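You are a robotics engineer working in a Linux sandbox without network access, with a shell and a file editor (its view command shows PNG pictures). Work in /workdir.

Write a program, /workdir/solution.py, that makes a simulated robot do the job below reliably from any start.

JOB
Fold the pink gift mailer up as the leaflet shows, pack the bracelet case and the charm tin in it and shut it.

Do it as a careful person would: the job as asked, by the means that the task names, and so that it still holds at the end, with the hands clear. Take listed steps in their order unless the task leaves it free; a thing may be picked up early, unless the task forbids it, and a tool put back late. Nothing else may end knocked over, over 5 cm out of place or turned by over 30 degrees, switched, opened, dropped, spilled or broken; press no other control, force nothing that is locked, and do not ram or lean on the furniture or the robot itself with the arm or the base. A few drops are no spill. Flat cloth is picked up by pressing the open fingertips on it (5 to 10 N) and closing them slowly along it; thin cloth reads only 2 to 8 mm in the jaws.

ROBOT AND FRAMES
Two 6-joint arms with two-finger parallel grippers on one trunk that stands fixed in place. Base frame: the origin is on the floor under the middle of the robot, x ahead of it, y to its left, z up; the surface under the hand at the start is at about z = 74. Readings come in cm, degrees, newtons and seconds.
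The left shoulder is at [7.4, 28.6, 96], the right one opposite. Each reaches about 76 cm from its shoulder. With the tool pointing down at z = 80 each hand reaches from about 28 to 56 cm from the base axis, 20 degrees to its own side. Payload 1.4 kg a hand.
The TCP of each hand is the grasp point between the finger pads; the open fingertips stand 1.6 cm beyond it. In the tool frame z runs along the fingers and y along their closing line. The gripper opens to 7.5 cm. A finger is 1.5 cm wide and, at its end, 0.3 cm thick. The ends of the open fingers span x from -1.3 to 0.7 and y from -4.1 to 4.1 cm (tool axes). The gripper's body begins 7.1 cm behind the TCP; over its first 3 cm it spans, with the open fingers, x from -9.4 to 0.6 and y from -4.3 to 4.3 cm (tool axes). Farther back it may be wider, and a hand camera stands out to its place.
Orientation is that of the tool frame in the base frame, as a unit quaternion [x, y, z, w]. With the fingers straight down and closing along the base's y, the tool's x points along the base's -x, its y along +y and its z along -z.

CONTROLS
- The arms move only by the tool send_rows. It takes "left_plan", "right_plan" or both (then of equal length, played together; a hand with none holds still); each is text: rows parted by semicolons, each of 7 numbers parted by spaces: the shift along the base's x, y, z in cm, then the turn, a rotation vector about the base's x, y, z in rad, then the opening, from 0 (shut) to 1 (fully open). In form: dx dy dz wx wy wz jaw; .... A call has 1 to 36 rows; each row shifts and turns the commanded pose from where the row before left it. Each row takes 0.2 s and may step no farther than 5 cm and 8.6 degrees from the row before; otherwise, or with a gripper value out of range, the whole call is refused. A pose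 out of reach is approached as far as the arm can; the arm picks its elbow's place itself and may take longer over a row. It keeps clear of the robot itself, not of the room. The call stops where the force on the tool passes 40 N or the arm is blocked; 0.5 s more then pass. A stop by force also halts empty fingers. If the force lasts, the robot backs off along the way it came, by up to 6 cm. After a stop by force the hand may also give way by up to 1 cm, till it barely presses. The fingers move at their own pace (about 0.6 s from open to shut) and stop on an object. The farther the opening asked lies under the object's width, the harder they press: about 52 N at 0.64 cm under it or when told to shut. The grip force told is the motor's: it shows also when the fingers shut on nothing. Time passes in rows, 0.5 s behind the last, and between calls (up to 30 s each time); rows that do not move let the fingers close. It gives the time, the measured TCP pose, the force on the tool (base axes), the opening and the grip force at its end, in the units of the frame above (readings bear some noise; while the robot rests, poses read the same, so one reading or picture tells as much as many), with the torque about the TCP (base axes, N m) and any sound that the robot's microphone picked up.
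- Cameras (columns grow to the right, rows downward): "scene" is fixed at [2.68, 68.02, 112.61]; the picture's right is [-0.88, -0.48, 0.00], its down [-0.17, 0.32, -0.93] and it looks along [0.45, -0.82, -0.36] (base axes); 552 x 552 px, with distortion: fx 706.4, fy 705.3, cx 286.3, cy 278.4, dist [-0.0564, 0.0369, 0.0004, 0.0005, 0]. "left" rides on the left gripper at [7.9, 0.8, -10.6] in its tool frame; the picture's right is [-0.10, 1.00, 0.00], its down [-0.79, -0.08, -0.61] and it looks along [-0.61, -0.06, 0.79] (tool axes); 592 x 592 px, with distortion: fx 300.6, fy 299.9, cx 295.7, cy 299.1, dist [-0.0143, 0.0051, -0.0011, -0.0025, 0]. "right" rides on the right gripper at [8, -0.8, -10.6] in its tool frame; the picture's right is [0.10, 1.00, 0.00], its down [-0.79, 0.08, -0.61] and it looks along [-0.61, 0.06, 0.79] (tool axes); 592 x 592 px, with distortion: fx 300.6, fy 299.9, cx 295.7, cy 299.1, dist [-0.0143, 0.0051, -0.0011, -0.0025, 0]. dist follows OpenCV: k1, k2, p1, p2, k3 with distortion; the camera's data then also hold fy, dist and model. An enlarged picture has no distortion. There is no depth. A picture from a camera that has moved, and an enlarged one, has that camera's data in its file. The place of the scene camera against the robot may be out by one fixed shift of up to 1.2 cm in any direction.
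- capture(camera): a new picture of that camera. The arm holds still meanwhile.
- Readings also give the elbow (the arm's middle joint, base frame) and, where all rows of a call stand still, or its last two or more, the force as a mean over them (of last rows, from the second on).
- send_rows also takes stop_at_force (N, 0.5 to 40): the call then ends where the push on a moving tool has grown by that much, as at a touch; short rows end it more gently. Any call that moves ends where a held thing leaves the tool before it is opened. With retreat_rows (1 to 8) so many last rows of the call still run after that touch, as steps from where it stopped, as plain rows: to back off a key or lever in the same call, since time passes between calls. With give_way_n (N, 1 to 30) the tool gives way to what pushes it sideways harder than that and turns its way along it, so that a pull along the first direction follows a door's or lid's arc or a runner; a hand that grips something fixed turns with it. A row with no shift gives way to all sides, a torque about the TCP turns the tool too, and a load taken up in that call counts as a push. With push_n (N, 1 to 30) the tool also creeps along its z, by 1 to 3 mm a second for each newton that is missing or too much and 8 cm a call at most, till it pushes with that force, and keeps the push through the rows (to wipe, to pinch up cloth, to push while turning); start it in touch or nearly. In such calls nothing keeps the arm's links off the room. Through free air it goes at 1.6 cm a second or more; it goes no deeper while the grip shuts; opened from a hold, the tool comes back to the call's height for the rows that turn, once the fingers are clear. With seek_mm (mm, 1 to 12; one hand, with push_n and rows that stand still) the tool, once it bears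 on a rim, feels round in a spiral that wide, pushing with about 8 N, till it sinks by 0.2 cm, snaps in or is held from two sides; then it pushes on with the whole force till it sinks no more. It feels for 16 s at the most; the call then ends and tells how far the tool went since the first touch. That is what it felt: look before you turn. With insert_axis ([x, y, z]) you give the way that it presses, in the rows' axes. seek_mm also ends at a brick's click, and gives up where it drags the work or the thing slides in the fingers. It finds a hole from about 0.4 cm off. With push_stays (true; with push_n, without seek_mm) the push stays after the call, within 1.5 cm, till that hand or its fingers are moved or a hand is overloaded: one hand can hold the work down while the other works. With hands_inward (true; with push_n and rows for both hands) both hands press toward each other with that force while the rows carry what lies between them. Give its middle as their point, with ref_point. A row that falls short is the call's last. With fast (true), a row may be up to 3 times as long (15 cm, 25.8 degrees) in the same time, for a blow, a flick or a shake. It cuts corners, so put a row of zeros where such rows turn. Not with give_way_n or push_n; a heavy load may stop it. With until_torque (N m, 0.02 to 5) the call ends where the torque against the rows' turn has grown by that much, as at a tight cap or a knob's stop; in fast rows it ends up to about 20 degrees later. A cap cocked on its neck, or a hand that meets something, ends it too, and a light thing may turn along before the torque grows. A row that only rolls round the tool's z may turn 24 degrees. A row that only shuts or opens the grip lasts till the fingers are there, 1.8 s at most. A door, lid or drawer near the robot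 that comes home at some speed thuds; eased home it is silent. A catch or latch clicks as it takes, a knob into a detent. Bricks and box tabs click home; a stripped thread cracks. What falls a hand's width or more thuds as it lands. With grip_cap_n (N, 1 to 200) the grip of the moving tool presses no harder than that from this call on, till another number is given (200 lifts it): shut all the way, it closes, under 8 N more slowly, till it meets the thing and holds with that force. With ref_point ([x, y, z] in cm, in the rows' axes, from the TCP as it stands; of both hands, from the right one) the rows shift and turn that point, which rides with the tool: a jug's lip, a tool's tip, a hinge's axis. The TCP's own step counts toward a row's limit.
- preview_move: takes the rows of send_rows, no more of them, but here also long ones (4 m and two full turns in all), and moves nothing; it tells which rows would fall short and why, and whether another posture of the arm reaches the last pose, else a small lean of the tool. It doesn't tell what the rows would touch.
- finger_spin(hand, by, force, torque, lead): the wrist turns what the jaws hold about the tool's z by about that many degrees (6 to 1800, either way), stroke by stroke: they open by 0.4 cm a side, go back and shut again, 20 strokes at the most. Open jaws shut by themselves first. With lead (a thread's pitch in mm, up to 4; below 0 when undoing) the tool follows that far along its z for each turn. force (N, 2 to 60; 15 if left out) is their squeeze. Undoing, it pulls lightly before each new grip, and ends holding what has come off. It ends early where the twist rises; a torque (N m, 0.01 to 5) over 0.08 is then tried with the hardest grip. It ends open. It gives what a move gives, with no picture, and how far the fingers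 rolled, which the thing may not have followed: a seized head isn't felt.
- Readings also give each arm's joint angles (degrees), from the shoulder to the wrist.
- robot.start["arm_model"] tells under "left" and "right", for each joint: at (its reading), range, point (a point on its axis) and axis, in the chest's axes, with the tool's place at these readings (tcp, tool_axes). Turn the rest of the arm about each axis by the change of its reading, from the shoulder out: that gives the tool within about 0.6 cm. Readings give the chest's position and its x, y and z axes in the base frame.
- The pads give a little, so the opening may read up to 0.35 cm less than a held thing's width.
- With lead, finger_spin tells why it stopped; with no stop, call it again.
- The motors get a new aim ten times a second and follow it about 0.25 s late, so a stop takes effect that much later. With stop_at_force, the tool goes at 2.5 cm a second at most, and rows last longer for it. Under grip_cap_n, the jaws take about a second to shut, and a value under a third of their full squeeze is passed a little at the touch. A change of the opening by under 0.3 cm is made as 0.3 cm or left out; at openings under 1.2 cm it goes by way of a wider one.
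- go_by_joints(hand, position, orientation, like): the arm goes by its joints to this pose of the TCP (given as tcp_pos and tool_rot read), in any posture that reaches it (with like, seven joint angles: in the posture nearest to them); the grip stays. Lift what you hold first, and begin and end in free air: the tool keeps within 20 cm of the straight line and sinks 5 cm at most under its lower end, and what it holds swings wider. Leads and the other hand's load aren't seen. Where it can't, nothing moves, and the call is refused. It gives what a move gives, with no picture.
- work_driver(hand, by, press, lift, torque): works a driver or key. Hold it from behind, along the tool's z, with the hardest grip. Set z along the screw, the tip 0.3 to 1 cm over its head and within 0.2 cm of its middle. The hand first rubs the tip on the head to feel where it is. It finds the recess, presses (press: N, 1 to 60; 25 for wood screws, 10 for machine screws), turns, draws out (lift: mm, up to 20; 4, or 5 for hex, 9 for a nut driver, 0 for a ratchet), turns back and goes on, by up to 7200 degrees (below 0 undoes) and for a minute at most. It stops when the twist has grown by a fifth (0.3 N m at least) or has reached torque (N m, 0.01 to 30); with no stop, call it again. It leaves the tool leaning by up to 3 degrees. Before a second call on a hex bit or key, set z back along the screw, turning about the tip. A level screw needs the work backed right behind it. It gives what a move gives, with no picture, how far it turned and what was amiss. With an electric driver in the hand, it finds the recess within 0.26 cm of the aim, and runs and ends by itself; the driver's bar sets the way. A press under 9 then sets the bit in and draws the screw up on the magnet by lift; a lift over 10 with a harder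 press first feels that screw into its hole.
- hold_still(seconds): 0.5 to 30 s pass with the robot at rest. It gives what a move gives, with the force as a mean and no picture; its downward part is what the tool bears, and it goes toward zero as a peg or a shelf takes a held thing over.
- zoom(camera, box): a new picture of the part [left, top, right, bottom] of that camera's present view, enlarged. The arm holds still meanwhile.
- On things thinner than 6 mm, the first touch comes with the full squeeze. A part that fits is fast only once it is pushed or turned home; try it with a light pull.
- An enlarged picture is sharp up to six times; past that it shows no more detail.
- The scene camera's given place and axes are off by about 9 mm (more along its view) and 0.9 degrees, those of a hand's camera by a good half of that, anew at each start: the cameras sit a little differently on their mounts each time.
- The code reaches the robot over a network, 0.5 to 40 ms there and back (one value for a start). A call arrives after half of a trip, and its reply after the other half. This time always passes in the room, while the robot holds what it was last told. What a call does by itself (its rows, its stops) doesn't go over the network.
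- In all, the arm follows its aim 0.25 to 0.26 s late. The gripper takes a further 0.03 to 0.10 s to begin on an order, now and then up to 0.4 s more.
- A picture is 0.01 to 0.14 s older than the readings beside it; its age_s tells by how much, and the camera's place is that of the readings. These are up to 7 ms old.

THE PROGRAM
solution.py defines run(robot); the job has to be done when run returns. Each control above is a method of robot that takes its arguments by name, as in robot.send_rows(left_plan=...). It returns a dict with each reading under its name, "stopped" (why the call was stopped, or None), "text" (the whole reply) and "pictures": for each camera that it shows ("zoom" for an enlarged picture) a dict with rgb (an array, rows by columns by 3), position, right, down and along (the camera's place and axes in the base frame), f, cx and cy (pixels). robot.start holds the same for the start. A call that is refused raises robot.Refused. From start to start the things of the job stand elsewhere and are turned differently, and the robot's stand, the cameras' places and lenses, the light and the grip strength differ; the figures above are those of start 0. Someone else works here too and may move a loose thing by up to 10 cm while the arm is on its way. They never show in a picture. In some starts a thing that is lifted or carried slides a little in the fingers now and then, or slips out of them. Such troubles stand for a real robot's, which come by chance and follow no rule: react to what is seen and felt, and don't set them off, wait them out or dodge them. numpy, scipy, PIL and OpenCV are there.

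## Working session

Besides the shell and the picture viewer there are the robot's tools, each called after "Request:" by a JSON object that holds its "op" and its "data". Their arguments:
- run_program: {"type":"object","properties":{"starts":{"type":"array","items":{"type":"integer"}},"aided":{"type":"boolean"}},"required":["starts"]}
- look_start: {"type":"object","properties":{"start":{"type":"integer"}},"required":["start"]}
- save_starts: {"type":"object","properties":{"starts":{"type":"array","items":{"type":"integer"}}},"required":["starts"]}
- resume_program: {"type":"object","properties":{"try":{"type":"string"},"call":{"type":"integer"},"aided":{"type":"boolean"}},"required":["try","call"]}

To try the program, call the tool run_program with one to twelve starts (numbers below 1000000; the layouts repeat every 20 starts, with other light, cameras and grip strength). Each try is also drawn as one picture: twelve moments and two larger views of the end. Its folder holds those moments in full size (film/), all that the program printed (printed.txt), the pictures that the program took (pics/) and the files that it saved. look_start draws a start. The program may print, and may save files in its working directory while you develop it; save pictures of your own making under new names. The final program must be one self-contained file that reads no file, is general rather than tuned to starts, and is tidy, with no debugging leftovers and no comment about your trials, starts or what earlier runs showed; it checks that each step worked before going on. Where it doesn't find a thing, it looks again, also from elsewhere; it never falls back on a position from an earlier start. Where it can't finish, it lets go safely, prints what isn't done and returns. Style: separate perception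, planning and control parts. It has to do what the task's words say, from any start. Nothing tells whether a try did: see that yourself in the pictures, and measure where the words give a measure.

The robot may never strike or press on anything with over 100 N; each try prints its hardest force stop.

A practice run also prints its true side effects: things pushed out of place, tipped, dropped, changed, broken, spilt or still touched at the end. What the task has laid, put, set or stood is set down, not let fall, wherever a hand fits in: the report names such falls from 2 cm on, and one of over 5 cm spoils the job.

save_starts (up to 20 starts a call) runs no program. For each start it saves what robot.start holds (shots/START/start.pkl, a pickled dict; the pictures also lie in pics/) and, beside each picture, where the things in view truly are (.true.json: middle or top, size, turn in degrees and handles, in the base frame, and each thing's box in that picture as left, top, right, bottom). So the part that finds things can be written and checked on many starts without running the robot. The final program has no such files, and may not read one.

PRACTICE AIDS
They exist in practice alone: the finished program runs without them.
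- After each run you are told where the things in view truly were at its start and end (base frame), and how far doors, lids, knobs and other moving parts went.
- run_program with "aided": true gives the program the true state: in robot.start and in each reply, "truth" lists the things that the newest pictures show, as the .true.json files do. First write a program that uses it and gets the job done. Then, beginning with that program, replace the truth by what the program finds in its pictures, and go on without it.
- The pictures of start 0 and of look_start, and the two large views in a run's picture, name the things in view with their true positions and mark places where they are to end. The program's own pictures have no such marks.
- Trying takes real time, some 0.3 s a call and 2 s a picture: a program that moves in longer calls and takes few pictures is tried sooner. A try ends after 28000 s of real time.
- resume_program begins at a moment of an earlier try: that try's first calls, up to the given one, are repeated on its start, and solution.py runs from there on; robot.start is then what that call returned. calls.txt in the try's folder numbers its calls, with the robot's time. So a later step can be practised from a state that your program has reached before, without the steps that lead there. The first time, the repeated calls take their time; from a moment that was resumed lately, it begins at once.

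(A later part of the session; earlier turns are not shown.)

```bash
cd /workdir; cat src/e_planning.py
```

```text
# =============================================================================
# Planning
# =============================================================================

OWN = {"left": 1, "right": -1}
OTHER = {"left": "right", "right": "left"}
SETTING_TIME = 8.0
TRAY = ("front", "roll", "inner", "far side", "near side", "far front ear", "near front ear")
SIGHT = vec(1.7, 0, 16.7)       # the tool point in the middle of the camera's clear view


def tool_pose(point, heading, lean=0.0, toward=0.0, ref=TIP):
    """The tool with its point ref at a place, turned by heading and leaning toward a bearing."""
    rotation = turn(vec(-sin(toward), cos(toward), 0), lean) @ turn(EZ, heading) @ FINGERS_DOWN
    return frame(rotation, np.asarray(point, float) - rotation @ ref)


def fingertip(side, gap):
    """The tool point at the end of one finger."""
    return TIP + (0, side * (gap / 2 + 0.12), 0)


def on_table(point, heading, lean=0.0, toward=0.0, jaw=None, push=(0, 0, 0), ref=TIP):
    """A station in the base's axes, with its height from the table."""
    return Station(tool_pose(np.add(point, (0, 0, TABLE)), heading, lean, toward, ref), jaw, push, ref)


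def touches(station, points, margin=0.3):
    """Whether the hand at a station would meet any of these points."""
    x, y, z = carry(invert(station.pose), points).T
    depth, beside = TIP[2] - z + margin, np.abs(y) - station.jaw / 2
    fingers = ((depth > 0) & (x > -0.6 - 1.02 * depth - margin) & (x < 0.8 + margin)
               & (beside > -margin) & (beside < 0.35 + 0.35 * depth + margin) & (depth < 9))
    body = (depth >= 9) & (depth < 26) & (x > -9.7) & (x < np.where(depth > 10.6, 11.3, 1)) & (np.abs(y) < 4.8)
    return (fingers | body).any()


class Crease:
    """The place where a panel that lies on the table is worked: on its hinge, facing out by a bearing."""

    def __init__(self, x, y, bearing, width):
        self.origin, self.bearing, self.width = vec(x, y, 0), bearing, width
        self.out = vec(cos(bearing), sin(bearing), 0)

    def point(self, out, up):
        return self.origin + out * self.out + up * EZ


class Mover:
    """Ways of the hands about the mailer, and looks at it."""

    def __init__(self, robot):
        self.control = Control(robot)
        self.estimate = self.control.estimate
        self.parked = {}
        self.mount_known = set()
        self.sightings = {}
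        self.room = None
        self.locked = False
        self.lost = False
        self.unsure = {}
        self.surveys = 0

    @property
    def pose(self):
        return self.estimate.mean[Estimate.POSE].copy()

    def angle(self, hinge):
        return self.estimate.angles[hinge]

    def at(self, point, heading, lean=0.0, toward=0.0, jaw=None, push=(0, 0, 0), ref=TIP, mailer=None):
        """A station in the mailer's axes, with its height from the table."""
        x, y, yaw = self.pose if mailer is None else mailer
        base = frame(turn(EZ, yaw), (x, y, TABLE))
        return Station(base @ tool_pose(point, heading, lean, toward, ref), jaw, base[:3, :3] @ vec(*push), ref)

    def folded(self, panel, **angles):
        """A panel's pose in the mailer's axes, with some hinges at other angles."""
        return panel_frames(frame(None, EZ * CARD / 2), {**self.estimate.angles, **angles})[panel]

    def travel_height(self):
        """A height at which the fingertips clear the mailer as it stands."""
        frames = self.estimate.frames()
        return 3.0 + max(carry(frames[name], np.c_[panel.outline, np.zeros(len(panel.outline))])[:, 2].max()
                         for name, panel in PANELS.items())

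    def raised(self, hand, station, height):
        """A station lifted to a height, and leant toward the shoulder if it is out of reach there."""
        point = vec(*station.point[:2], max(height, station.point[2]))
        axis = unit(np.cross(EZ, self.control.arms[hand].points[0] - point))
        for lean in (0, 8, 16, 24):
            rotation = turn(axis, lean) @ station.pose[:3, :3]
            leant = Station(frame(rotation, point - rotation @ station.ref), station.jaw, ref=station.ref)
            if self.control.reaches(hand, leant):
                break
        return leant

    def rise(self, hand, height=None):
        now, height = self.control.station[hand], height or self.travel_height()
        if now.point[2] < height - 0.5:
            self.control.move(hand, self.raised(hand, now, height), exact=False)

    def come_over(self, hand, station, height=None):
        height = height or self.travel_height()
        self.rise(hand, height)
        self.control.swing(**{hand: self.raised(hand, station, height)})

    def park(self, *hands):
        """Takes hands out to their own sides."""
        away = [hand for hand in hands if self.control.station[hand] is not self.parked.get(hand)]
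        for hand in away:
            self.rise(hand, self.travel_height() + 3)
        if away:
            self.control.swing(**{hand: on_table((29, OWN[hand] * 38, 18), -OWN[hand] * 20) for hand in away})
        self.parked.update({hand: self.control.station[hand] for hand in away})

    def hold_down(self, hand, x, y, heading, lean, toward, force=20):
        def press(height, push=0):
            return self.at((x, y, height), heading, lean, toward, 0, (0, 0, -push))

        self.come_over(hand, press(2))
        self.control.move(hand, press(1.2))
        self.control.bear_down(hand, press(CARD, force))

    def let_go(self, hand, jaw=4):
        self.control.grip(hand, jaw, rows=3)
        self.rise(hand)

    def back_off(self):
        """Lets go of the card, draws both hands back along their fingers and lifts them clear."""
        control = self.control
        for hand in HANDS:
            now = control.station[hand]
            with suppress(Trouble):
                if now.point[2] < self.travel_height() - 0.5:
                    free = Station(now.pose, min(control.opening(hand) + 1.3, JAW), ref=now.ref)
                    control.move(hand, free, rest=3, exact=False, grip_cap_n=200)
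                    control.move(hand, free.shifted(-4 * now.pose[:3, 2]), step=1.5, exact=False)
        for hand in HANDS:
            with suppress(Trouble):
                self.rise(hand)
            control.anchor(hand)

    # ---- looking

    @contextmanager
    def checked(self, hand, y, changed=None, side=1):
        """Frames a piece of work: backs off if it goes wrong, and in any case looks at what came of it."""
        try:
            yield
        except Trouble as trouble:
            print(f"Backing off: {trouble}.")
            self.back_off()
        self.look(hand, y, changed, side)

    def picture_from(self, hand, station):
        self.control.swing(**{hand: station})
        if hand not in self.mount_known and self.estimate.see_fingertips(self.control.picture(hand, (170, 190, 430, 450))):
            self.mount_known.add(hand)
        return self.control.picture(hand)

    def look(self, hand, y, changed=None, side=1, alone=True):
        """Looks down on the mailer at y from two sides and brings the estimate up to date."""
        s = OWN[hand]
        self.unsure.update(changed or {})
        if alone:
            self.rise(hand)
            self.park(OTHER[hand])
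        for back in (0, 9):
            views = [self.at((0, y, 3 + back / 2), -s * 90, 14 + back, s * 90, JAW, ref=SIGHT),
                     self.at((2.5 * side - 1.5, y, 3 + back / 2), -s * 15, 10 + back, s * 150, JAW, ref=SIGHT)]
            views = [self.raised(hand, view, 0) for view in views]
            self.rise(hand)
            pictures = [self.picture_from(hand, view) for view in views]
            self.estimate.loosen(1.0, 3.0)
            for hinge in HINGES:
                free = self.angle(hinge) > 3 and not (self.locked and hinge in TRAY)
                self.estimate.slacken(hinge, 1.5 if free else 0.2)
            if self.estimate.track(pictures, self.unsure):
                self.unsure, self.lost = {}, False
                return pictures
        raise Trouble("the mailer is not where it was seen")

    def pictures_of_table(self):
        """Pictures of the whole table, from somewhat other places each time."""
        pictures, (dx, swerve) = [], ((0, 0), (-2, -25), (2, 25))[self.surveys % 3]
        self.surveys += 1
        for hand in HANDS:
            self.park(*HANDS)
            s = OWN[hand]
            for x, y, heading in ((40, 10, -20), (28, 6, -35), (38, 24, -90), (36, 52, -75)):
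                view = on_table((x + dx, s * y, 18), s * (heading + swerve), jaw=JAW)
                pictures.append(self.picture_from(hand, self.raised(hand, view, self.travel_height())))
        self.park(*HANDS)
        return sorted(pictures, key=lambda picture: -(picture.contrast.colour > 0).sum())

    def note_things(self, pictures, things):
        """Keeps the best sighting of each thing; returns the things that were seen."""
        seen = []
        for thing in things:
            fit, place, yaw = max((thing.find(*view) for view in self.estimate.views(pictures)), key=lambda f: f[0])
            if fit > 0.78:
                self.sightings[thing] = (place, yaw)
                seen.append(thing)
        return seen

    def survey(self):
        """Finds the blank, the free part of the table and the things to pack."""
        pictures = self.pictures_of_table()
        if not self.estimate.fit_pose(pictures):
            raise Trouble("the flat mailer is not to be seen")
        self.room, self.lost = Room(self.estimate.views(pictures), self.pose), False
        self.note_things(pictures, THINGS)

    def find_mailer(self):
        """Looks all over the table for the mailer, and at every crease that may have given way."""
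        pictures = self.pictures_of_table()
        for hinge, angle in self.estimate.angles.items():
            if angle > 3 and not (self.locked and hinge in TRAY):
                self.unsure.setdefault(hinge, (max(angle - 30, 0), angle + 14))
        self.estimate.loosen(10, 15)
        self.estimate.track(pictures, self.unsure)
        self.look("left", 0)
        self.look("right", -16)

    def calibrate(self):
        """Learns each arm's errors from close pictures of the blank, in postures like those of the work."""
        x = min(38, self.room.depth(-25, 25) - 13)
        self.estimate.loosen(1.0, 3.0)
        for hand in ("right", "left"):
            self.park(OTHER[hand])
            s = OWN[hand]
            for dx, y, z, heading, lean, toward in ((3, 16, 8, 0, 40, 90), (6, 12, 6, 10, 10, 170), (0, 2, 8, -95, 25, 90),
                                                    (7, 8, 6, -80, 5, 150), (-8, 8, 6, -85, 0, 0), (0, 8, 8, -60, 15, -90)):
                station = on_table((x + dx, s * y + self.pose[1] - 5, z), s * heading, lean, s * toward, JAW)
                if self.control.reaches(hand, station):
                    self.estimate.fit_pose([self.picture_from(hand, station)])


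class Folder(Mover):
    """The folds."""

    def lift_edge(self, hand, crease, heading):
        """Bends a flat panel up: one fingertip pins its parent while the other pad carries its edge."""
        control, width, span = self.control, crease.width, JAW - 0.85
        inner = -np.sign(vec(-sin(heading), cos(heading), 0) @ crease.out)

        def pinch(roll, gap, press, jaw, height=0.0):
            return self.at(crease.point(width - span, CARD + height), heading, roll, crease.bearing + 180,
                           jaw, (0, 0, -press), fingertip(inner, gap))

        def squeeze(roll, jaw, lift):
            above = roll + 4 * (control.opening(hand) < JAW - 0.5)
            path = [(above, control.station[hand].jaw)] * 2 + [(above, JAW)] * 2 + [(roll, JAW)] * 2 + [(roll, jaw)] * 4
            return control.press_along(hand, [pinch(r, span - 0.2, 28, opening) for r, opening in path], lift, chunk=10)

        def edge(angle):
            return vec(held - width * (1 - cos(angle)) + 0.15 * sin(angle), width * sin(angle) - 0.15 * cos(angle) - 0.15)

        self.come_over(hand, pinch(2, JAW, 0, JAW))
        control.move(hand, pinch(2, JAW, 0, JAW, 1.4), grip_cap_n=13)
        lift = control.bear_down(hand, pinch(2, JAW, 28, JAW), 0.8)
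        for roll in np.arange(2, -4.5, -1.2):
            lift = squeeze(roll, span - 1.1, lift)
            if control.opening(hand) > span - 0.8:
                break
        roll -= 1.8
        lift = squeeze(roll, width - 1, lift)
        gap = held = control.opening(hand)
        offset, slant = edge(0) @ vec(sin(2.6), cos(2.6)), roll + 2.6
        for angle in range(4, 33, 4):
            if control.opening(hand) < max(gap, width) - 0.6:
                break
            gap = np.sqrt(edge(angle) @ edge(angle) - offset ** 2)
            roll = slant + np.degrees(np.arctan2(*edge(angle)[::-1]) - np.arctan2(offset, gap))
            lift = control.press_along(hand, [pinch(roll, gap, 28, width - 1)], lift)
        else:
            control.wait(SETTING_TIME)
        control.move(hand, pinch(roll, JAW, 8, JAW, lift / 2), pinch(min(roll, 12), JAW, 5, JAW),
                     pinch(np.clip(roll, 0, 10), JAW, 0, JAW, 3), step=0.8)

    def fold_over(self, hand, crease, heading, lean, toward, start, end):
        """Carries a lifted panel over, well past upright, and lets the crease set."""
        control, width = self.control, crease.width

        def finger(out, up, push=(0, 0)):
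            return self.at(crease.point(out, up), heading, lean, toward, 0, push[0] * crease.out + push[1] * EZ)

        def on_edge(angle):
            return finger(width * cos(angle) + 0.45, max(width * sin(angle) - 0.6, 0.5), (angle / 20 - 5, 2))

        def on_face(angle, force=0):
            radius = width - np.interp(angle, (100, 150), (0.9, 1.5))
            return finger(radius * cos(angle), CARD / 2 + radius * sin(angle), (-force * sin(angle), force * cos(angle)))

        self.come_over(hand, finger(width + 1.5, 3))
        control.move(hand, finger(width + 1.5, 2), grip_cap_n=200)
        control.move(hand, finger(width + 1.2, 0.6), finger(width * cos(start) + 0.5, 0.6),
                     *[on_edge(a) for a in np.arange(start, 66, 10)], step=0.6)
        control.move(hand, *[on_face(a, 3) for a in [*range(80, end, 10), end]], step=1.5)
        control.settle(hand, on_face(end, 3))
        control.wait(SETTING_TIME)
        control.move(hand, *[on_face(a) for a in range(end - 10, int(0.6 * end) - 10, -10)], finger(3.5, width - 0.9), step=1.5)

    def grip_side(self, hand, side, y):
        """Takes a standing side wall by its top edge and keeps it nearly upright."""
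        def grip(angle, jaw):
            station = self.at((side * (SIDE_X + 3.0 / np.tan(np.radians(angle))), y, 3.2), -OWN[hand] * 90, 35,
                              OWN[hand] * 90, jaw)
            tilt = small_frame(0.0, self.estimate.floor[:3, 1] * side * 4, station.point)
            return Station(tilt @ station.pose, jaw)

        angle = self.estimate.angles[SIDES[side] + " side"]
        self.come_over(hand, grip(angle, 4))
        self.control.move(hand, grip(angle, 4), step=2, grip_cap_n=30)
        self.control.move(hand, grip(86, 0), rest=5)

    def sweep_ear(self, hand, side, end, start, stop):
        """Sweeps an ear in, well past square, and lets the crease set."""
        control = self.control
        hinge = vec(side * (SIDE_X + 0.15), end * EAR_Y, 2.5)

        def finger(angle, force=0.0, clear=0.7):
            along, normal = vec(-side * sin(angle), end * cos(angle), 0), vec(side * cos(angle), end * sin(angle), 0)
            radius = np.interp(angle, (90, 140), (4.8, 3.9))
            return self.at(hinge + radius * along + clear * normal, -end * 90, 38, end * 90, 0, -force * normal)

        self.come_over(hand, finger(start, clear=2.6))
        control.move(hand, finger(start, clear=2.6))
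        control.move(hand, *[finger(a, a / 70) for a in [*np.arange(start, stop, 15), stop]], step=1.0)
        control.settle(hand, finger(stop, stop / 70))
        control.wait(SETTING_TIME)
        control.move(hand, *[finger(a) for a in (120, 100, 80, 60)], step=1.5)

    def astride_front(self, z, jaw, push=0):
        """The left hand's fingers on either side of the front wall."""
        return self.at((0, 7.3, z), 0, jaw=jaw, push=(0, 0, -push))

    def roll_front(self):
        """Stands the front wall up and rolls its inner wall down over the ears; ends with both between the left fingers."""
        control = self.control

        def side_grip(x, z, jaw, push=0):
            return self.at((-x, -1.8, z), 90, 30, -90, jaw, (0, 0, -push))

        def finger(y, z, gap=0.0, which=-1):
            return self.at((0, y, z), 0, 48, 90, gap, ref=fingertip(which, gap))

        def on_inner(roll, inner, radius, lean):
            """One fingertip presses the inner wall while the other backs the front wall."""
            panel = self.folded("inner", front=90, roll=roll, inner=inner)
            point = carry(panel, (0, INNER_Y + radius, -0.3))
            gap = np.clip((7.95 - point[1]) / cos(lean) + 0.6, 3 if roll + inner < 140 else 0, JAW)
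            return self.at(point, 0, lean, 90, gap, 18 / (radius + 0.6) * panel[:3, 2], fingertip(-1, gap))

        flat = self.angle("front") < 25
        self.come_over("left", finger(21.5, 9))
        self.come_over("right", side_grip(9.3, 8, 4))
        control.move("right", side_grip(9.3, 1.6, 4), step=2, grip_cap_n=40)
        control.move("right", side_grip(SIDE_X, 1.3, 0), rest=5)
        control.move("right", side_grip(SIDE_X, 1.3, 0, 18))
        if flat:
            control.move("left", finger(21.5, 2), grip_cap_n=60)
            control.move("left", finger(20.5, 0.5), finger(18.8, 0.5), finger(18.0, 1.6), step=0.6)
            control.move("left", finger(15.5, 4.6), finger(12, 7), finger(9, 7.6, 3), step=0.8)
            for stage in ((10, 25, 1.6, 48), (30, 30, 1.7, 48), (50, 30, 1.9, 44)):
                control.move("left", on_inner(*stage), step=0.5)
        else:
            control.move("left", finger(20, 9, JAW, 1), finger(16, 2.4, JAW, 1), grip_cap_n=60)
            control.move("left", finger(8.2, 2.6, JAW, 1), step=0.8)
        for stage in ((70, 30, 2.1, 38), (88, 30, 2.4, 32), (92, 38, 3.3, 26), (88, 55, 3.8, 16), (80, 80, 3.7, 7), (75, 95, 3.7, 3)):
            control.move("left", on_inner(*stage), step=0.5)
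        control.move("left", self.astride_front(2.3, 1.4), rest=3, grip_cap_n=12)
        control.move("left", self.astride_front(1.8, 0.2), rest=6, step=0.6, grip_cap_n=20)
        control.move("right", side_grip(SIDE_X, 1.3, 3), rest=3)
        control.move("right", side_grip(SIDE_X, 9, 3))

    def press_tabs(self, clicks):
        """Presses the rolled wall home from the top, and works the inner wall to and fro till its tabs have clicked."""
        control = self.control

        def on_top(z, push=0):
            return self.at((-5.5, 7.9, z), -45, 45, -105, 0, (0, -0.2 * push, -push))

        control.swing(right=on_top(11).shifted(-6 * EY))
        control.move("right", on_top(8))
        control.move("right", on_top(6.5), step=0.5)
        for push, squeeze in ((14, 10), (21, 10), (27, 10), (27, 16), (29, 8), (29, 10)):
            control.move("right", on_top(6.2, push), step=0.5, rest=1)
            control.move("left", self.astride_front(2.0, 1.3), rest=4, grip_cap_n=60)
            if control.clicks > clicks and push > 25:
                break
            control.move("left", self.astride_front(2.0, 0.2), rest=6, grip_cap_n=squeeze)
            control.move("left", self.astride_front(1.6, 0.2, 15), rest=2)
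        control.move("right", on_top(6.5), on_top(9), on_top(11).shifted(-8 * EY))

    def pinch_front(self):
        """The left hand holds the tray down by its front wall."""
        self.come_over("left", self.astride_front(8, 4))
        self.control.move("left", self.astride_front(3.8, 4), step=2, grip_cap_n=30)
        self.control.grip("left", 0)
        self.control.move("left", self.astride_front(3.8, 0, 5))

    def lid_point(self, panel, y, back, lid, flap=0.0, out=0.0):
        """A point on the middle line of a panel behind the floor, so far off its outer face (mailer axes)."""
        return carry(self.folded(panel, back=back, lid=lid, flap=flap), (0, y, -out))

    def lift_lid(self):
        """Lifts the lid by its flap till it stays off the table."""
        control, flap = self.control, self.estimate.angles["flap"]

        def grip(back, jaw, depth=2.3):
            lid = min(back / 2, 8)
            return self.at(self.lid_point("flap", FLAP_END + depth, back, lid, flap), 0, 90 - flap - back - lid, -90, jaw)

        self.come_over("right", grip(0, 3, -2))
        control.move("right", grip(0, 3, -2), grip(0, 3), step=1.5, grip_cap_n=30)
        control.grip("right", 0)
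        control.move("right", *[grip(back, 0) for back in range(6, 37, 6)], step=1.5)
        control.wait(4)
        control.move("right", *[grip(back, 0) for back in (30, 24, 18)], step=1.5)
        control.grip("right", 3, rows=3)
        control.move("right", grip(18, 3, -3))

    def behind_lid(self, back, lid, radius, lean=48):
        """The right fingertips on the lid's outer face, so far from its hinge."""
        return self.at(self.lid_point("lid", LID_Y - radius, back, lid, out=0.45), 0, lean, -90, 0)

    def raise_back(self):
        """Takes the lid from below and pushes the back wall upright."""
        control, angles, lean = self.control, self.estimate.angles, 48
        along, under = vec(0, sin(lean), -cos(lean)), vec(0, -cos(lean), -sin(lean))

        def finger(point):
            return self.at(np.maximum(point, (0, -99, 0.7)), 0, lean, -90, 0)

        def under_end(rise):
            end = self.lid_point("lid", FLAP_Y, angles["back"] + 0.6 * rise, angles["lid"] + 0.4 * rise)
            return end + 2 * along + 0.65 * under

        start = under_end(0) + (0, -0.5, -0.7)
        self.come_over("right", finger(start - 7 * EY))
        control.move("right", finger(start - 7 * EY + EZ), finger(start - 4 * EY), finger(start), step=2)
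        rises = np.arange(0, 76 - angles["back"] - angles["lid"], 6)
        control.move("right", *[finger(under_end(rise)) for rise in rises], step=1.5)
        for point in ((0, -14, 14), (0, -11.4, 10), (0, -10, 5), (0, -8.2, 5)):
            control.move("right", finger(point), step=1.5)
        control.settle("right", finger((0, -8.2, 5)), tries=1)

    def close_lid(self):
        """With the back wall up: brings the lid over, tucks its flap in behind the front wall and presses it shut."""
        control = self.control

        def on_lid(angle, radius, lean=48, gap=0.0, force=None):
            force = 22 / radius if force is None else force
            return self.at(self.lid_point("lid", LID_Y - radius, 90, angle, out=0.2), 0, lean, -90, gap,
                           force * vec(0, cos(angle), -sin(angle)), fingertip(1, gap))

        def astride(angle, force):
            """One finger presses the lid while the other backs the back wall."""
            return on_lid(angle, np.interp(angle, (60, 75, 90), (6.5, 7.0, 7.3)), np.interp(angle, (60, 90), (38, 12)), JAW, force)

        def backstop(z, lean, gap):
            return self.at((0, 7.7, z), 0, lean, 90, gap, ref=fingertip(1, gap))

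        def tip(y, z, push=0):
            return self.at((0, y, z), 0, 55, 90, 0, (0, -push, 0))

        def on_flap(angle):
            return tip(*self.lid_point("flap", FLAP_Y - 3.8, 90, 58, angle, out=0.35)[1:], max(angle - 65, 0) / 14)

        control.move("right", self.behind_lid(78, 0, 0.0), self.behind_lid(80, 3, 6), on_lid(5, 7.5), on_lid(15, 7.5), step=1)
        control.move("left", backstop(3.8, 0, 1.2), rest=2)
        control.move("left", backstop(4.2, 0, 3), backstop(5.2, 15, 3), backstop(5.3, 55, 3), backstop(5.3, 55, 1.8), step=1)
        control.move("right", *[on_lid(angle, 7.5) for angle in (25, 35, 42, 52)], step=0.8)
        control.move("right", on_lid(54, 7.3, 24), on_lid(54, 7, 24, JAW), step=0.8, rest=3)
        control.move("right", on_lid(60, 6.5, 38, JAW), step=0.8)
        control.settle("right", on_lid(60, 6.5, 38, JAW))
        control.move("left", tip(12.5, 6.5), tip(14, 11), tip(12, 14.5), on_flap(35), step=2)
        control.move("left", *[on_flap(angle) for angle in (50, 60, 70, 80, 90, 100, 112)], step=0.8)
        control.move_both(step=0.8, left=[tip(5.5, 8.4, 3), tip(5.7, 7.3, 3), tip(6.3, 7.2, 3)],
                          right=[astride(angle, 5) for angle in (66, 72, 77)])
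        control.move("left", tip(12, 8.5), step=1.5)
        for angle in (80, 84):
            control.move("right", astride(angle, 8), step=0.6)
        control.wait(4)
        control.move("right", astride(80, 0), step=0.6)
        control.move("right", astride(80, 0).shifted((0, -1.5, 0)), astride(80, 0).shifted((0, -5, 8)), step=1.5)
```

```bash
cd /workdir; cat src/f_packing.py src/g_job.py
```

```text
CARRY_HEIGHT = 8.8


class Packer(Folder):
    """Sliding things and the mailer about on the table, and packing."""

    def in_mailer(self, points, mailer=None):
        """Places on the table in the mailer's axes."""
        x, y, yaw = self.pose if mailer is None else mailer
        return (np.asarray(points) - (x, y)) @ turn(EZ, yaw)[:2, :2]

    def shoulder_bearing(self, hand, place):
        dx, dy = self.control.arms[hand].points[0][:2] - place
        return np.degrees(np.arctan2(dy, dx))

    def obstacles(self, besides):
        """Points on all that a hand has to keep clear of while it handles one thing."""
        card = surface_points(self.estimate.frames(), 0.5)
        others = [np.c_[thing.corners(*seen), np.full(len(thing.outline), TABLE + thing.height)]
                  for thing, seen in self.sightings.items() if thing is not besides]
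        return np.vstack([card[card[:, 2] > TABLE + 0.8], self.room.stand_points(), *others])

    def first_possible(self, hand, choices, obstacles):
        """The first of (choice, stations) whose stations are all within reach and clear."""
        for choice, stations in choices:
            if all(not touches(station, obstacles) and self.control.reaches(hand, station) for station in stations):
                return choice
        return None

    def base_height(self, place):
        """The height of what a thing lies on."""
        card = surface_points(self.estimate.frames(), 0.5)
        return CARD * (np.linalg.norm(card - (*place, TABLE), axis=1).min() < 1.0)

    def find_thing(self, thing):
        """Looks at a thing from close by; where it has gone, looks about for it."""
        hand = thing.hand
        self.park(OTHER[hand])
        self.rise(hand)
        for _ in range(3):
            if thing in self.sightings:
                place = self.sightings[thing][0]
                bearing = self.shoulder_bearing(hand, place)
                for swerve in (0, -OWN[hand] * 50):
                    views = [on_table((*place, 1), bearing + 180 + swerve, lean, bearing, JAW, ref=SIGHT) for lean in range(0, 60, 8)]
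                    view = self.first_possible(hand, [(view, [view]) for view in views], self.obstacles(thing))
                    if view and self.note_things([self.picture_from(hand, view)], [thing]):
                        if np.linalg.norm(self.sightings[thing][0] - place) < 4:
                            return self.sightings[thing]
                        break
                else:
                    del self.sightings[thing]
            else:
                self.note_things(self.pictures_of_table(), [thing])
        raise Trouble(f"the {thing.name} is not to be seen")

    def slide_thing(self, thing, goal):
        """Draws a thing over the table with a fingertip on its top."""
        hand, (place, _) = thing.hand, self.sightings[thing]
        bearing, top = self.shoulder_bearing(hand, place), thing.height + self.base_height(place)
        ahead = 0.3 * thing.width / 2 * unit(goal - place)

        def press(spot, height, grip, push=(0, 0, 0)):
            return on_table((*spot + ahead, top + height), *grip, bearing, 0, push)

        grips = [(bearing + 180, lean) for lean in (0, 10, 20, 30)] + [(bearing + OWN[hand] * 90, lean) for lean in (0, 20, 38, 46, 54)]
        grip = self.first_possible(hand, [(grip, [press(spot, height, grip) for spot in (place, goal) for height in (-1, 5)])
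                                          for grip in grips], self.obstacles(thing))
        if grip is None:
            raise Trouble(f"the {thing.name} is out of reach")
        self.come_over(hand, press(place, 5, grip), max(self.travel_height(), TABLE + 7))
        self.control.move(hand, press(place, 1.5, grip), grip_cap_n=200)
        lift = self.control.bear_down(hand, press(place, 0, grip, (0, 0, -12)), 0.9)
        shares = np.linspace(0, 1, 2 + int(np.linalg.norm(goal - place) / 2))[1:]
        drag = (*4 * unit(goal - place), -12)
        self.control.press_along(hand, [press(place + share * (goal - place), 0, grip, drag) for share in shares], lift, chunk=2)
        self.control.move(hand, press(goal, 0.8, grip), press(goal, 5, grip), step=1)
        self.sightings[thing] = (goal, self.sightings[thing][1])

    def in_the_way(self, thing, place, goal):
        """Whether a thing would meet the mailer on its way to a pose, or the hands that work at its ends there."""
        card = surface_points(panel_frames(np.eye(4), self.estimate.angles), 1.0)[:, :2]
        swept = min(np.linalg.norm(card - self.in_mailer(place, self.pose + share * (goal - self.pose)), axis=1).min()
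                    - (2.5 if share > 0.5 else 5 * share) for share in np.linspace(0.1, 1, 10))
        u, v = self.in_mailer(place, goal)
        return swept < thing.radius or (abs(u) < 5 + thing.radius and -37 - thing.radius < v < 24 + thing.radius)

    def clear_way(self, goal):
        for thing in THINGS:
            for _ in range(3):
                if thing not in self.sightings or not self.in_the_way(thing, self.sightings[thing][0], goal):
                    break
                place = spot = self.find_thing(thing)[0]
                outward = vec(0, np.sign(place[1] - goal[1] + 6))
                while self.in_the_way(thing, spot, goal):
                    spot = spot + outward
                if spot is not place:
                    self.slide_thing(thing, spot + 2 * outward)
                    self.find_thing(thing)

    def slide_mailer(self, goal):
        """Draws the mailer over the table with a fingertip on its floor and one on its lid."""
        start, control, force = self.pose, self.control, 11
        spots = {"left": (0, 0), "right": (0, -19)}

        def press(hand, share, height, grip, push=0):
            (x, y, yaw), (heading, lean), s = start + share * (goal - start), grip, OWN[hand]
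            point, here, there = (self.at((*spots[hand], 0), 0, mailer=pose).point[:2] for pose in ((x, y, yaw), start, goal))
            drag = 0.45 * unit(there - here) * min(4 * share, np.linalg.norm(there - here), 1)
            return on_table((*point, CARD + height), -s * heading, lean, s * (180 - heading), 0, push * vec(*drag, -1))

        grips, lifts = {}, {}
        for hand in HANDS:
            choices = [(heading, lean) for lean in (16, 8, 24) for heading in (70, 90, 50, 110)]
            grips[hand] = self.first_possible(hand, [(grip, [press(hand, share, height, grip) for share in (0, 1) for height in (-1, 7)])
                                                     for grip in choices], self.room.stand_points())
            if grips[hand] is None:
                raise Trouble("the mailer is out of reach")
        self.park("right")
        for hand, grip in grips.items():
            self.come_over(hand, press(hand, 0, 4, grip), max(self.travel_height(), TABLE + 5))
            control.move(hand, press(hand, 0, 1.6, grip))
            control.settle(hand, press(hand, 0, 1.6, grip), tries=1)
            lifts[hand] = control.bear_down(hand, press(hand, 0, 0, grip, force), 1.0)
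        count = 3 + int(max(np.abs(goal - start) / (2, 2, 5)))
        for share in np.linspace(0, 1, count)[1:]:
            control.move_both(step=0.6, **{hand: [press(hand, share, lifts[hand], grip, force)] for hand, grip in grips.items()})
            for hand in HANDS:
                lifts[hand] += np.clip((control.force(hand)[2] - force) / 35, -0.3, 0.4)
        control.move_both(step=1, **{hand: [press(hand, 1, height, grip) for height in (1, 4)] for hand, grip in grips.items()})
        self.estimate.place(goal, 1.5, 5)

    def holds(self, thing):
        return abs(self.control.opening(thing.hand) - thing.width + 0.15) < 0.6

    def packed(self, thing):
        """Whether a thing lies within the tray, clear of where the wings and the flap go."""
        if thing not in self.sightings:
            return False
        u, v = self.in_mailer(thing.corners(*self.sightings[thing])).T
        return np.abs(u).max() < 7.3 and np.abs(v + 0.2).max() < 5.8

    def room_for(self, thing):
        """The best place for a thing in the tray (mailer axes)."""
        if thing is CASE or not self.packed(CASE):
            return vec(2.8, -0.2) if thing is CASE else vec(-3.7, -0.2)
        case = self.in_mailer(CASE.corners(*self.sightings[CASE])).astype(np.float32)
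        spots = [(u, v) for u in np.arange(-4.2, 4.3, 0.6) for v in np.arange(-2.6, 2.3, 0.6)]
        return vec(*max(spots, key=lambda s: min(-cv2.pointPolygonTest(case, s, True), 3.8) - 0.05 * np.hypot(*s)))

    def plan_carry(self, thing):
        """Heading of the pick, lean, and heading of the put; None if the thing cannot be taken where it lies."""
        hand, (place, yaw), spot = thing.hand, self.sightings[thing], self.room_for(thing)
        facing = self.shoulder_bearing(hand, place) + 180
        if thing is CASE:
            picks, puts, leans = (facing + wrap(yaw - facing, 180), facing + wrap(yaw - facing, 180) + 180), (90,), (22, 28, 14, 5)
        else:
            picks, puts, leans = facing + vec(0, -30, 30, -60, 60, -90), (0, -90, -45, 45), (12, 22, 0)
        low = 0.6 + self.base_height(place)
        return self.first_possible(hand, (
            ((pick, lean, put), [on_table((*place, z), pick, lean, pick + 180, JAW) for z in (low, 9)]
             + [self.at((*spot, z), put, lean, put + 180, thing.width + 0.8) for z in (0.9, 9)])
            for lean in leans for pick in picks for put in puts), self.obstacles(thing))

    def take(self, thing, heading, lean):
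        """Grips a thing low by its sides; says whether that worked."""
        hand, control, (place, yaw) = thing.hand, self.control, self.sightings[thing]
        self.come_over(hand, on_table((*place, 9), heading, lean, heading + 180, JAW), max(self.travel_height(), TABLE + 9))
        control.move(hand, on_table((*place, 5.5), heading, lean, heading + 180, JAW), grip_cap_n=200)
        if self.note_things([control.picture(hand)], [thing]):
            if np.linalg.norm(self.sightings[thing][0] - place) > 1.5:
                return False
            heading += wrap(self.sightings[thing][1] - yaw, 180) * (thing is CASE)
            place = self.sightings[thing][0]
        low = on_table((*place, 0.4 + 0.01 * lean + self.base_height(place)), heading, lean, heading + 180, JAW)
        control.move(hand, low.shifted(2.5 * EZ))
        control.settle(hand, low.shifted(2.5 * EZ), tries=1, within=0.3)
        control.move(hand, control.station[hand].shifted(-2.5 * EZ), step=1)
        if carry(control.pose(hand), TIP)[2] < low.point[2] + 0.9:
            control.settle(hand, low)
            control.grip(hand, 0)
        if not self.holds(thing):
            self.let_go(hand, JAW)
        return self.holds(thing)

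    def carry_in(self, thing, heading, lean):
        """Sets the thing in the hand down in the tray; goes no farther with it once it has slipped out."""
        hand, control, spot = thing.hand, self.control, self.room_for(thing)

        def over(z):
            return self.at((*spot, z), heading, lean, heading + 180, 0)

        control.move(hand, control.station[hand].shifted((TABLE + CARRY_HEIGHT - control.station[hand].point[2]) * EZ), step=2)
        if self.holds(thing):
            control.swing(**{hand: over(CARRY_HEIGHT)})
        if self.holds(thing):
            control.settle(hand, over(CARRY_HEIGHT))
            control.move(hand, control.station[hand].shifted((2.5 - CARRY_HEIGHT) * EZ), step=2)
        if self.holds(thing):
            control.move(hand, over(0.75 + 0.01 * lean), step=0.6)
            control.settle(hand, over(0.75 + 0.01 * lean))
            self.sightings[thing] = (over(0).point[:2], self.pose[2] + heading)
        control.grip(hand, thing.width + 0.8, rows=4)
        self.rise(hand)

    def pack(self, thing):
        """Carries a thing into the tray, or first draws it to where it can be taken."""
        hand, control = thing.hand, self.control
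        place, _ = self.find_thing(thing)
        if self.packed(thing):
            return
        plan = self.plan_carry(thing)
        if plan is None:
            handy = vec(max(36, self.room.edge + 8), OWN[hand] * np.clip(abs(place[1]), 38, 44))
            self.slide_thing(thing, place + np.clip(handy - place, -16, 16))
            return
        pick, lean, put = plan
        if not self.take(thing, pick, lean):
            return
        taken_at = control.station[hand]
        with self.checked(hand, 0):
            try:
                self.carry_in(thing, put, lean)
            except Trouble:
                if self.holds(thing):
                    self.come_over(hand, taken_at, TABLE + CARRY_HEIGHT)
                    control.move(hand, taken_at, step=1.5)
                raise
        self.find_thing(thing)


MOST_TRIES = 7


class Job(Packer):
    """The order of the work: each step is chosen by what the last look showed."""

    def __init__(self, robot):
        super().__init__(robot)
        self.overbend = {}
        self.tries = Counter()
        self.calibrated = False

    def bring_mailer(self, hand, places, needs):
        """Slides the mailer square to the robot, to where a hand reaches some places and the stands leave room.

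        Each need is a stretch along the mailer's y and how far beyond its middle it must be free there.
        """
        def fault(pose, margin):
            x, y, yaw = pose
            room = max([self.room.edge + 8.5 - x] + [x + free - self.room.depth(y + a, y + b) for a, b, free in needs])
            reached = all(self.control.reaches(hand, self.at(*place, mailer=pose + (shift, 0, 0)))
                          for place in places for shift in {-margin, margin})
            return max(room + margin, 0) + 10 * (not reached) + (abs(yaw) > 4 or not 3.5 < y < 14)

        if fault(self.pose, 0.3) == 0:
            return
        goal = min((vec(x, y, 0) for x in np.arange(30, 44, 0.5) for y in (6, 8, 10, 12)),
                   key=lambda pose: 10 * fault(pose, 1.4) + abs(pose[0] - 38.5) + 0.5 * pose[1])
        for _ in range(3):
            if fault(self.pose, 0.3) <= fault(goal, 0.9):
                break
            self.clear_way(goal)
            with self.checked("left", -3):
                self.slide_mailer(goal)

    def bring_side(self, side):
        places = [((side * 11.5, 4, 0.5), -90, 4.5, 90 - side * 90, JAW, (0, 0, -28)), ((side * 15.9, 5.5, 0.6), -90, 22, 90 + 5 * side)]
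        self.bring_mailer("left", places, [(-13, 25, 17 if side > 0 else 13.8), (-28, -13, 13.6)])

    def bring_wing(self, side):
        places = [((side * 10.3, -22, 0.5), 90, 4.5, 90 - side * 90, JAW, (0, 0, -28)), ((side * 15, -23.5, 0.6), 90, 36, -90)]
        self.bring_mailer("right", places, [(-30, -15, 15.3 if side > 0 else 11), (-13, 13, 12)])

    def bring_ear(self, side, end):
        places = [((side * 11.4, end * y, z), -end * 90, 38, end * 90) for y, z in ((12, 2.5), (12, 9))]
        self.bring_mailer(HANDS[::end][0], places, [(-13, 25, 13.3), (-28, -13, 13.1)])

    def bring_lid(self):
        places = [((0, -29, 2.3), 0, 90 - self.angle("flap"), -90), ((0, -22, 15.5), 0, 46 - self.angle("flap"), -90)]
        self.bring_mailer("right", places, [(-33, 13, 11)])

    def bend_for(self, hinge, rest, most):
        """How far to bend a crease for it to rest at an angle; farther each time it has come back short."""
        if hinge in self.overbend:
            self.overbend[hinge] += np.clip((rest - self.angle(hinge)) / 0.657, 3, 8) * (self.angle(hinge) > rest - 20)
        return int(min(self.overbend.setdefault(hinge, 10 + rest / 0.657), most))

    def set_out(self):
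        self.bring_side(1)
        self.calibrate()
        self.calibrated = True

    def lift_inner(self):
        with self.checked("left", 6, {"inner": (0, 24)}):
            self.park("right")
            self.lift_edge("left", Crease(0, INNER_Y, 90, 5.47), 0)

    def fold_side(self, side):
        hinge = SIDES[side] + " side"
        self.bring_side(side)
        if self.angle(hinge) < 5:
            with self.checked("left", 0, {hinge: (0, 24)}, side):
                self.park("right")
                self.lift_edge("left", Crease(side * SIDE_X, 4, 90 - side * 90, 5.73), -90)
        if self.angle(hinge) >= 5:
            with self.checked("left", 0, {hinge: (0, 100)}, side):
                self.come_over("left", self.at((side * 15, 6, 3), -90, 22, 90, 0))
                self.hold_down("right", 0, -6, 70, 25, -100)
                self.fold_over("left", Crease(side * SIDE_X, 5.5, 90 - side * 90, 5.73), -90, 22, 90 + 5 * side,
                               min(self.angle(hinge), 55), self.bend_for(hinge, 83, 150))

    def fold_ear(self, side, end):
        hinge = f"{SIDES[side]} {'front' if end > 0 else 'back'} ear"
        sweeper, holder = HANDS[::end]
        self.bring_ear(side, end)
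        start, stop = max(self.angle(hinge) - 12, 0), self.bend_for(hinge, 91 if end > 0 else 96, 162)
        with self.checked(sweeper, end * 4, {hinge: (0, 120), **({} if self.locked else {SIDES[side] + " side": (66, 96)})}, side):
            self.come_over(sweeper, self.at((side * 11, end * 13, 9), -end * 90, 35, end * 90, 0))
            if self.locked:
                self.pinch_front()
            else:
                self.grip_side(holder, side, -end * 4.5)
            self.sweep_ear(sweeper, side, end, start, stop)
            self.rise(sweeper)
            self.let_go(holder)

    def fold_front(self):
        clicks = self.control.clicks
        with self.checked("right", -3, {name + " back ear": (50, 110) for name in SIDES.values()}):
            try:
                self.roll_front()
                self.press_tabs(clicks)
                self.control.grip("left", 2.5, rows=4)
                self.let_go("left", 6)
            finally:
                self.locked = self.control.clicks > clicks
                if self.locked:
                    for hinge, angle in zip(TRAY, (90, 87, 93, 89, 89, 90, 90)):
                        self.estimate.expect(hinge, angle, 0.5)
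                else:
                    self.estimate.expect("front", 52, 4)
                    self.unsure.update(front=(0, 70), roll=(0, 60), inner=(6, 90))

    def fold_wing(self, side):
        hinge = SIDES[side] + " wing"
        self.bring_wing(side)
        if self.angle(hinge) < 5:
            with self.checked("right", -18, {hinge: (0, 24)}, side):
                self.park("left")
                self.lift_edge("right", Crease(side * WING_X, -22, 90 - side * 90, 4.9), 90)
        if self.angle(hinge) >= 5:
            with self.checked("right", -18, {hinge: (0, 120)}, side):
                self.come_over("right", self.at((side * 14, -23.5, 3), 90, 36, -90, 0))
                self.hold_down("left", 0, -17, -90, 38, 90)
                self.fold_over("right", Crease(side * WING_X, -23.5, 90 - side * 90, 4.9), 90, 36, -90,
                               min(self.angle(hinge), 55), self.bend_for(hinge, 93, 165))

    def fold_flap(self):
        crease = Crease(0, FLAP_Y, -90, 4.78)
        if self.angle("flap") < 5:
            with self.checked("right", -24, {"flap": (0, 24)}):
                self.park("left")
                self.lift_edge("right", crease, 0)
        if self.angle("flap") >= 5:
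            with self.checked("right", -24, {"flap": (0, 100)}):
                self.come_over("right", self.at((0, -33, 3), 0, 25, -90, 0))
                self.hold_down("left", 0, -17, -90, 38, 90)
                self.fold_over("right", crease, 0, 25, -90, min(self.angle("flap"), 55), self.bend_for("flap", 65, 130))
            self.bring_lid()

    def shut(self):
        with self.checked("left", 0):
            self.park("right")
            self.pinch_front()
            if self.angle("back") + self.angle("lid") < 8:
                self.lift_lid()
                self.look("right", -22, {"back": (0, 24), "lid": (-4, 20), "flap": (40, 84)}, alone=False)
            self.unsure.update({"back": (10, 94), "lid": (0, 94), "flap": (40, 100), "far wing": (40, 100), "near wing": (40, 100)})
            self.raise_back()
            self.close_lid()
            for hinge in self.unsure:
                self.estimate.expect(hinge, 90, 3)

    def short_of(self, hinge, angle):
        """Whether a crease needs more folding; a little less will do once it has been tried three times."""
        return self.angle(hinge) < angle - 3 * max(self.tries[f"fold the {hinge}"] - 2, 0)

    def next_step(self):
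        """The first step of the leaflet that is not done, as its name and how to do it; None at the end."""
        if self.room is None:
            return "find the blank", self.survey
        if self.lost:
            return "find the mailer again", self.find_mailer
        if not self.calibrated:
            return "lay out the blank", self.set_out
        if not self.locked and self.angle("inner") < 4:
            return "lift the inner wall", self.lift_inner
        for side, name in SIDES.items():
            if self.short_of(name + " side", 72):
                return f"fold the {name} side", lambda: self.fold_side(side)
        if self.angle("back") < 30:
            for end, word, least in ((1, "front", 81), (-1, "back", 89 if self.locked else 70)):
                for side, name in SIDES.items():
                    if self.short_of(f"{name} {word} ear", least):
                        return f"fold the {name} {word} ear", lambda: self.fold_ear(side, end)
            if not self.locked:
                return "roll the front wall", self.fold_front
            for side, name in SIDES.items():
                if self.short_of(name + " wing", 88):
                    return f"fold the {name} wing", lambda: self.fold_wing(side)
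            if self.short_of("flap", 54):
                return "fold the flap", self.fold_flap
            for thing in THINGS:
                if not self.packed(thing):
                    return f"pack the {thing.name}", lambda: self.pack(thing)
        if self.angle("back") + self.angle("lid") < 172:
            return "shut the lid", self.shut
        return None

    def work(self):
        """Does step after step; returns the name of the one at which it had to give up, if any."""
        while step := self.next_step():
            name, do = step
            self.tries[name] += 1
            if self.tries[name] > MOST_TRIES:
                return name
            try:
                do()
            except Trouble as trouble:
                print(f"Could not {name}: {trouble}.")
                self.back_off()
                self.lost = True
        return None


def run(robot):
    job = Job(robot)
    undone = job.work()
    with suppress(Trouble):
        job.park(*HANDS)
    print(f"Not done: {undone}, and the steps after it." if undone else "The mailer is folded, packed and shut.")
```

```bash
cd /workdir; cat dev/sum.sh dev/brief.sh dev/allmock.sh; ls runs | tail -20; cat /tmp/qs.py
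```

```text
#!/bin/bash
# summary of the last N run folders
cd /workdir; for d in ${@:-$(ls -d runs/$(ls runs | tail -1 | cut -c1-3)_*)}; do echo "=== $d"; grep "STEP\|LOOK\|THING\|TROUBLE\|STOP\|TEXT\|GIVE\|DONE\|LEFT" $d/log.txt | grep -v "held thing left" | sed 's/ pose\[[^]]*\]//; s/  */ /g; s/\[ /[/g; s/ ok//; s/ tilt0//' | awk '/^STEP/{printf "\n%s",substr($0,6); next}{sub(/^LOOK /,""); sub(/ (left|right) /," "); printf " |%s",substr($0,1,230)}END{print ""}'; tail -4 $d/printed.txt | cut -c1-200; done
#!/bin/bash
# compact log: drops travel lines and all but the last line of repeated source lines
cd /workdir; d=${1:-$(ls -d runs/* | tail -1)}; echo $d
grep -v "picture_from\|park:\|rise:\|come_over" $d/log.txt | awk -v keep="${KEEP:-zzz}" '{if($2==p && $0 !~ keep && $0 ~ /\| $/){l=$0; next} if(l)print l; l=""; p=$2; print}' | cut -c1-170; tail -3 $d/printed.txt
#!/bin/bash
cd /workdir
one(){ MOCKDIR=/tmp/mock_$1 python3 dev/mock.py $1 > /tmp/mock_$1.out 2>&1; }
for i in "$@"; do one $i & if (( $(jobs -r | wc -l) >= 2 )); then wait -n; fi; done; wait
for i in "$@"; do echo "== $i: $(grep -E 'STEP' /tmp/mock_$i/log.txt | sed 's/.*\[/[/' | uniq | tail -n +2 | tr -d '\n' | tr -s ' ') $(grep -E 'TROUBLE|GIVE|DONE' /tmp/mock_$i/log.txt| cut -c1-170) n=$(grep -c STEP /tmp/mock_$i/log.txt)"; awk '/CLOSE/{for(i=1;i<=NF;i++){if($i=="hands")h=$(i+1); if($i=="body")b=$(i+1); if($i=="table")t=$(i+1)} if(h<3.5||b<1||t<0.7)print} /Error|Traceback/{print}' /tmp/mock_$i.out | head -3; done
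045_start14
046_start14
047_start14
048_start14
049_start1
049_start12
049_start13
049_start19
049_start3
049_start4
050_start14
051_start14
052_start14
053_start14
054_start14
055_start14
056_start14
057_start14
058_start1
058_start34
import numpy as np
from scipy.optimize import minimize
def loads(p,c,h,N):
    C=np.array([(c[0]+a*h[0],c[1]+b*h[1]) for a in(1,-1) for b in(1,-1)]); act=np.ones(4,bool)
    for _ in range(3):
        A=np.c_[np.ones(4),C-p][act]; w=np.zeros(4); w[act]=A@np.linalg.lstsq(A.T@A,[N,0,0],rcond=None)[0]
        if w.min()>-1e-6: break
        act[w.argmin()]=False
    return C,w
def eff(pl,pr,Nl,Nr,ratio,v,w,eps):
    C1,w1=loads(np.array(pl),(0,0),(8.65,7.65),Nl); C2,w2=loads(np.array(pr),(0,-20.5),(8.2,7.15),Nr)
    vel=lambda P,x:x[:2]+x[2]*np.stack([-P[...,1],P[...,0]],-1); want=np.r_[v,np.radians(w)]; P=np.array([pl,pr],float)
    nrm=lambda a:np.sqrt((a**2).sum(-1)+eps**2)
    f=lambda x:(np.r_[w1,w2]*nrm(vel(np.vstack([C1,C2]),x))).sum()+ratio*(np.array([Nl,Nr])*nrm(vel(P,x-want))).sum()
    x=minimize(f,want*0.5,method='Nelder-Mead',options=dict(xatol=1e-4,fatol=1e-5,maxiter=3000)).x
    return '%.2f(%.1f,%.1f)'%(x[2]/want[2],*(x[:2]-want[:2]))
for ratio in (1.0,1.1,1.2,1.5):
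  print(ratio)
  for pl,pr,Nl,Nr in [((0,0),(0,-19),9,7),((0,0),(0,-19),6,16),((0,5),(0,-25),12,12),((5,4),(-5,-23),12,12),((5,4),(-5,-23),8,16),((7,6),(-7,-26),12,12),((7,6),(7,-26),12,12)]:
    print('  ',pl,pr,Nl,Nr,eff(pl,pr,Nl,Nr,ratio,(-6,-3.5),-30,0.3),eff(pl,pr,Nl,Nr,ratio,(-0.5,-1),-15,0.3),eff(pl,pr,Nl,Nr,ratio,(2.5,0),-15,0.3))
```

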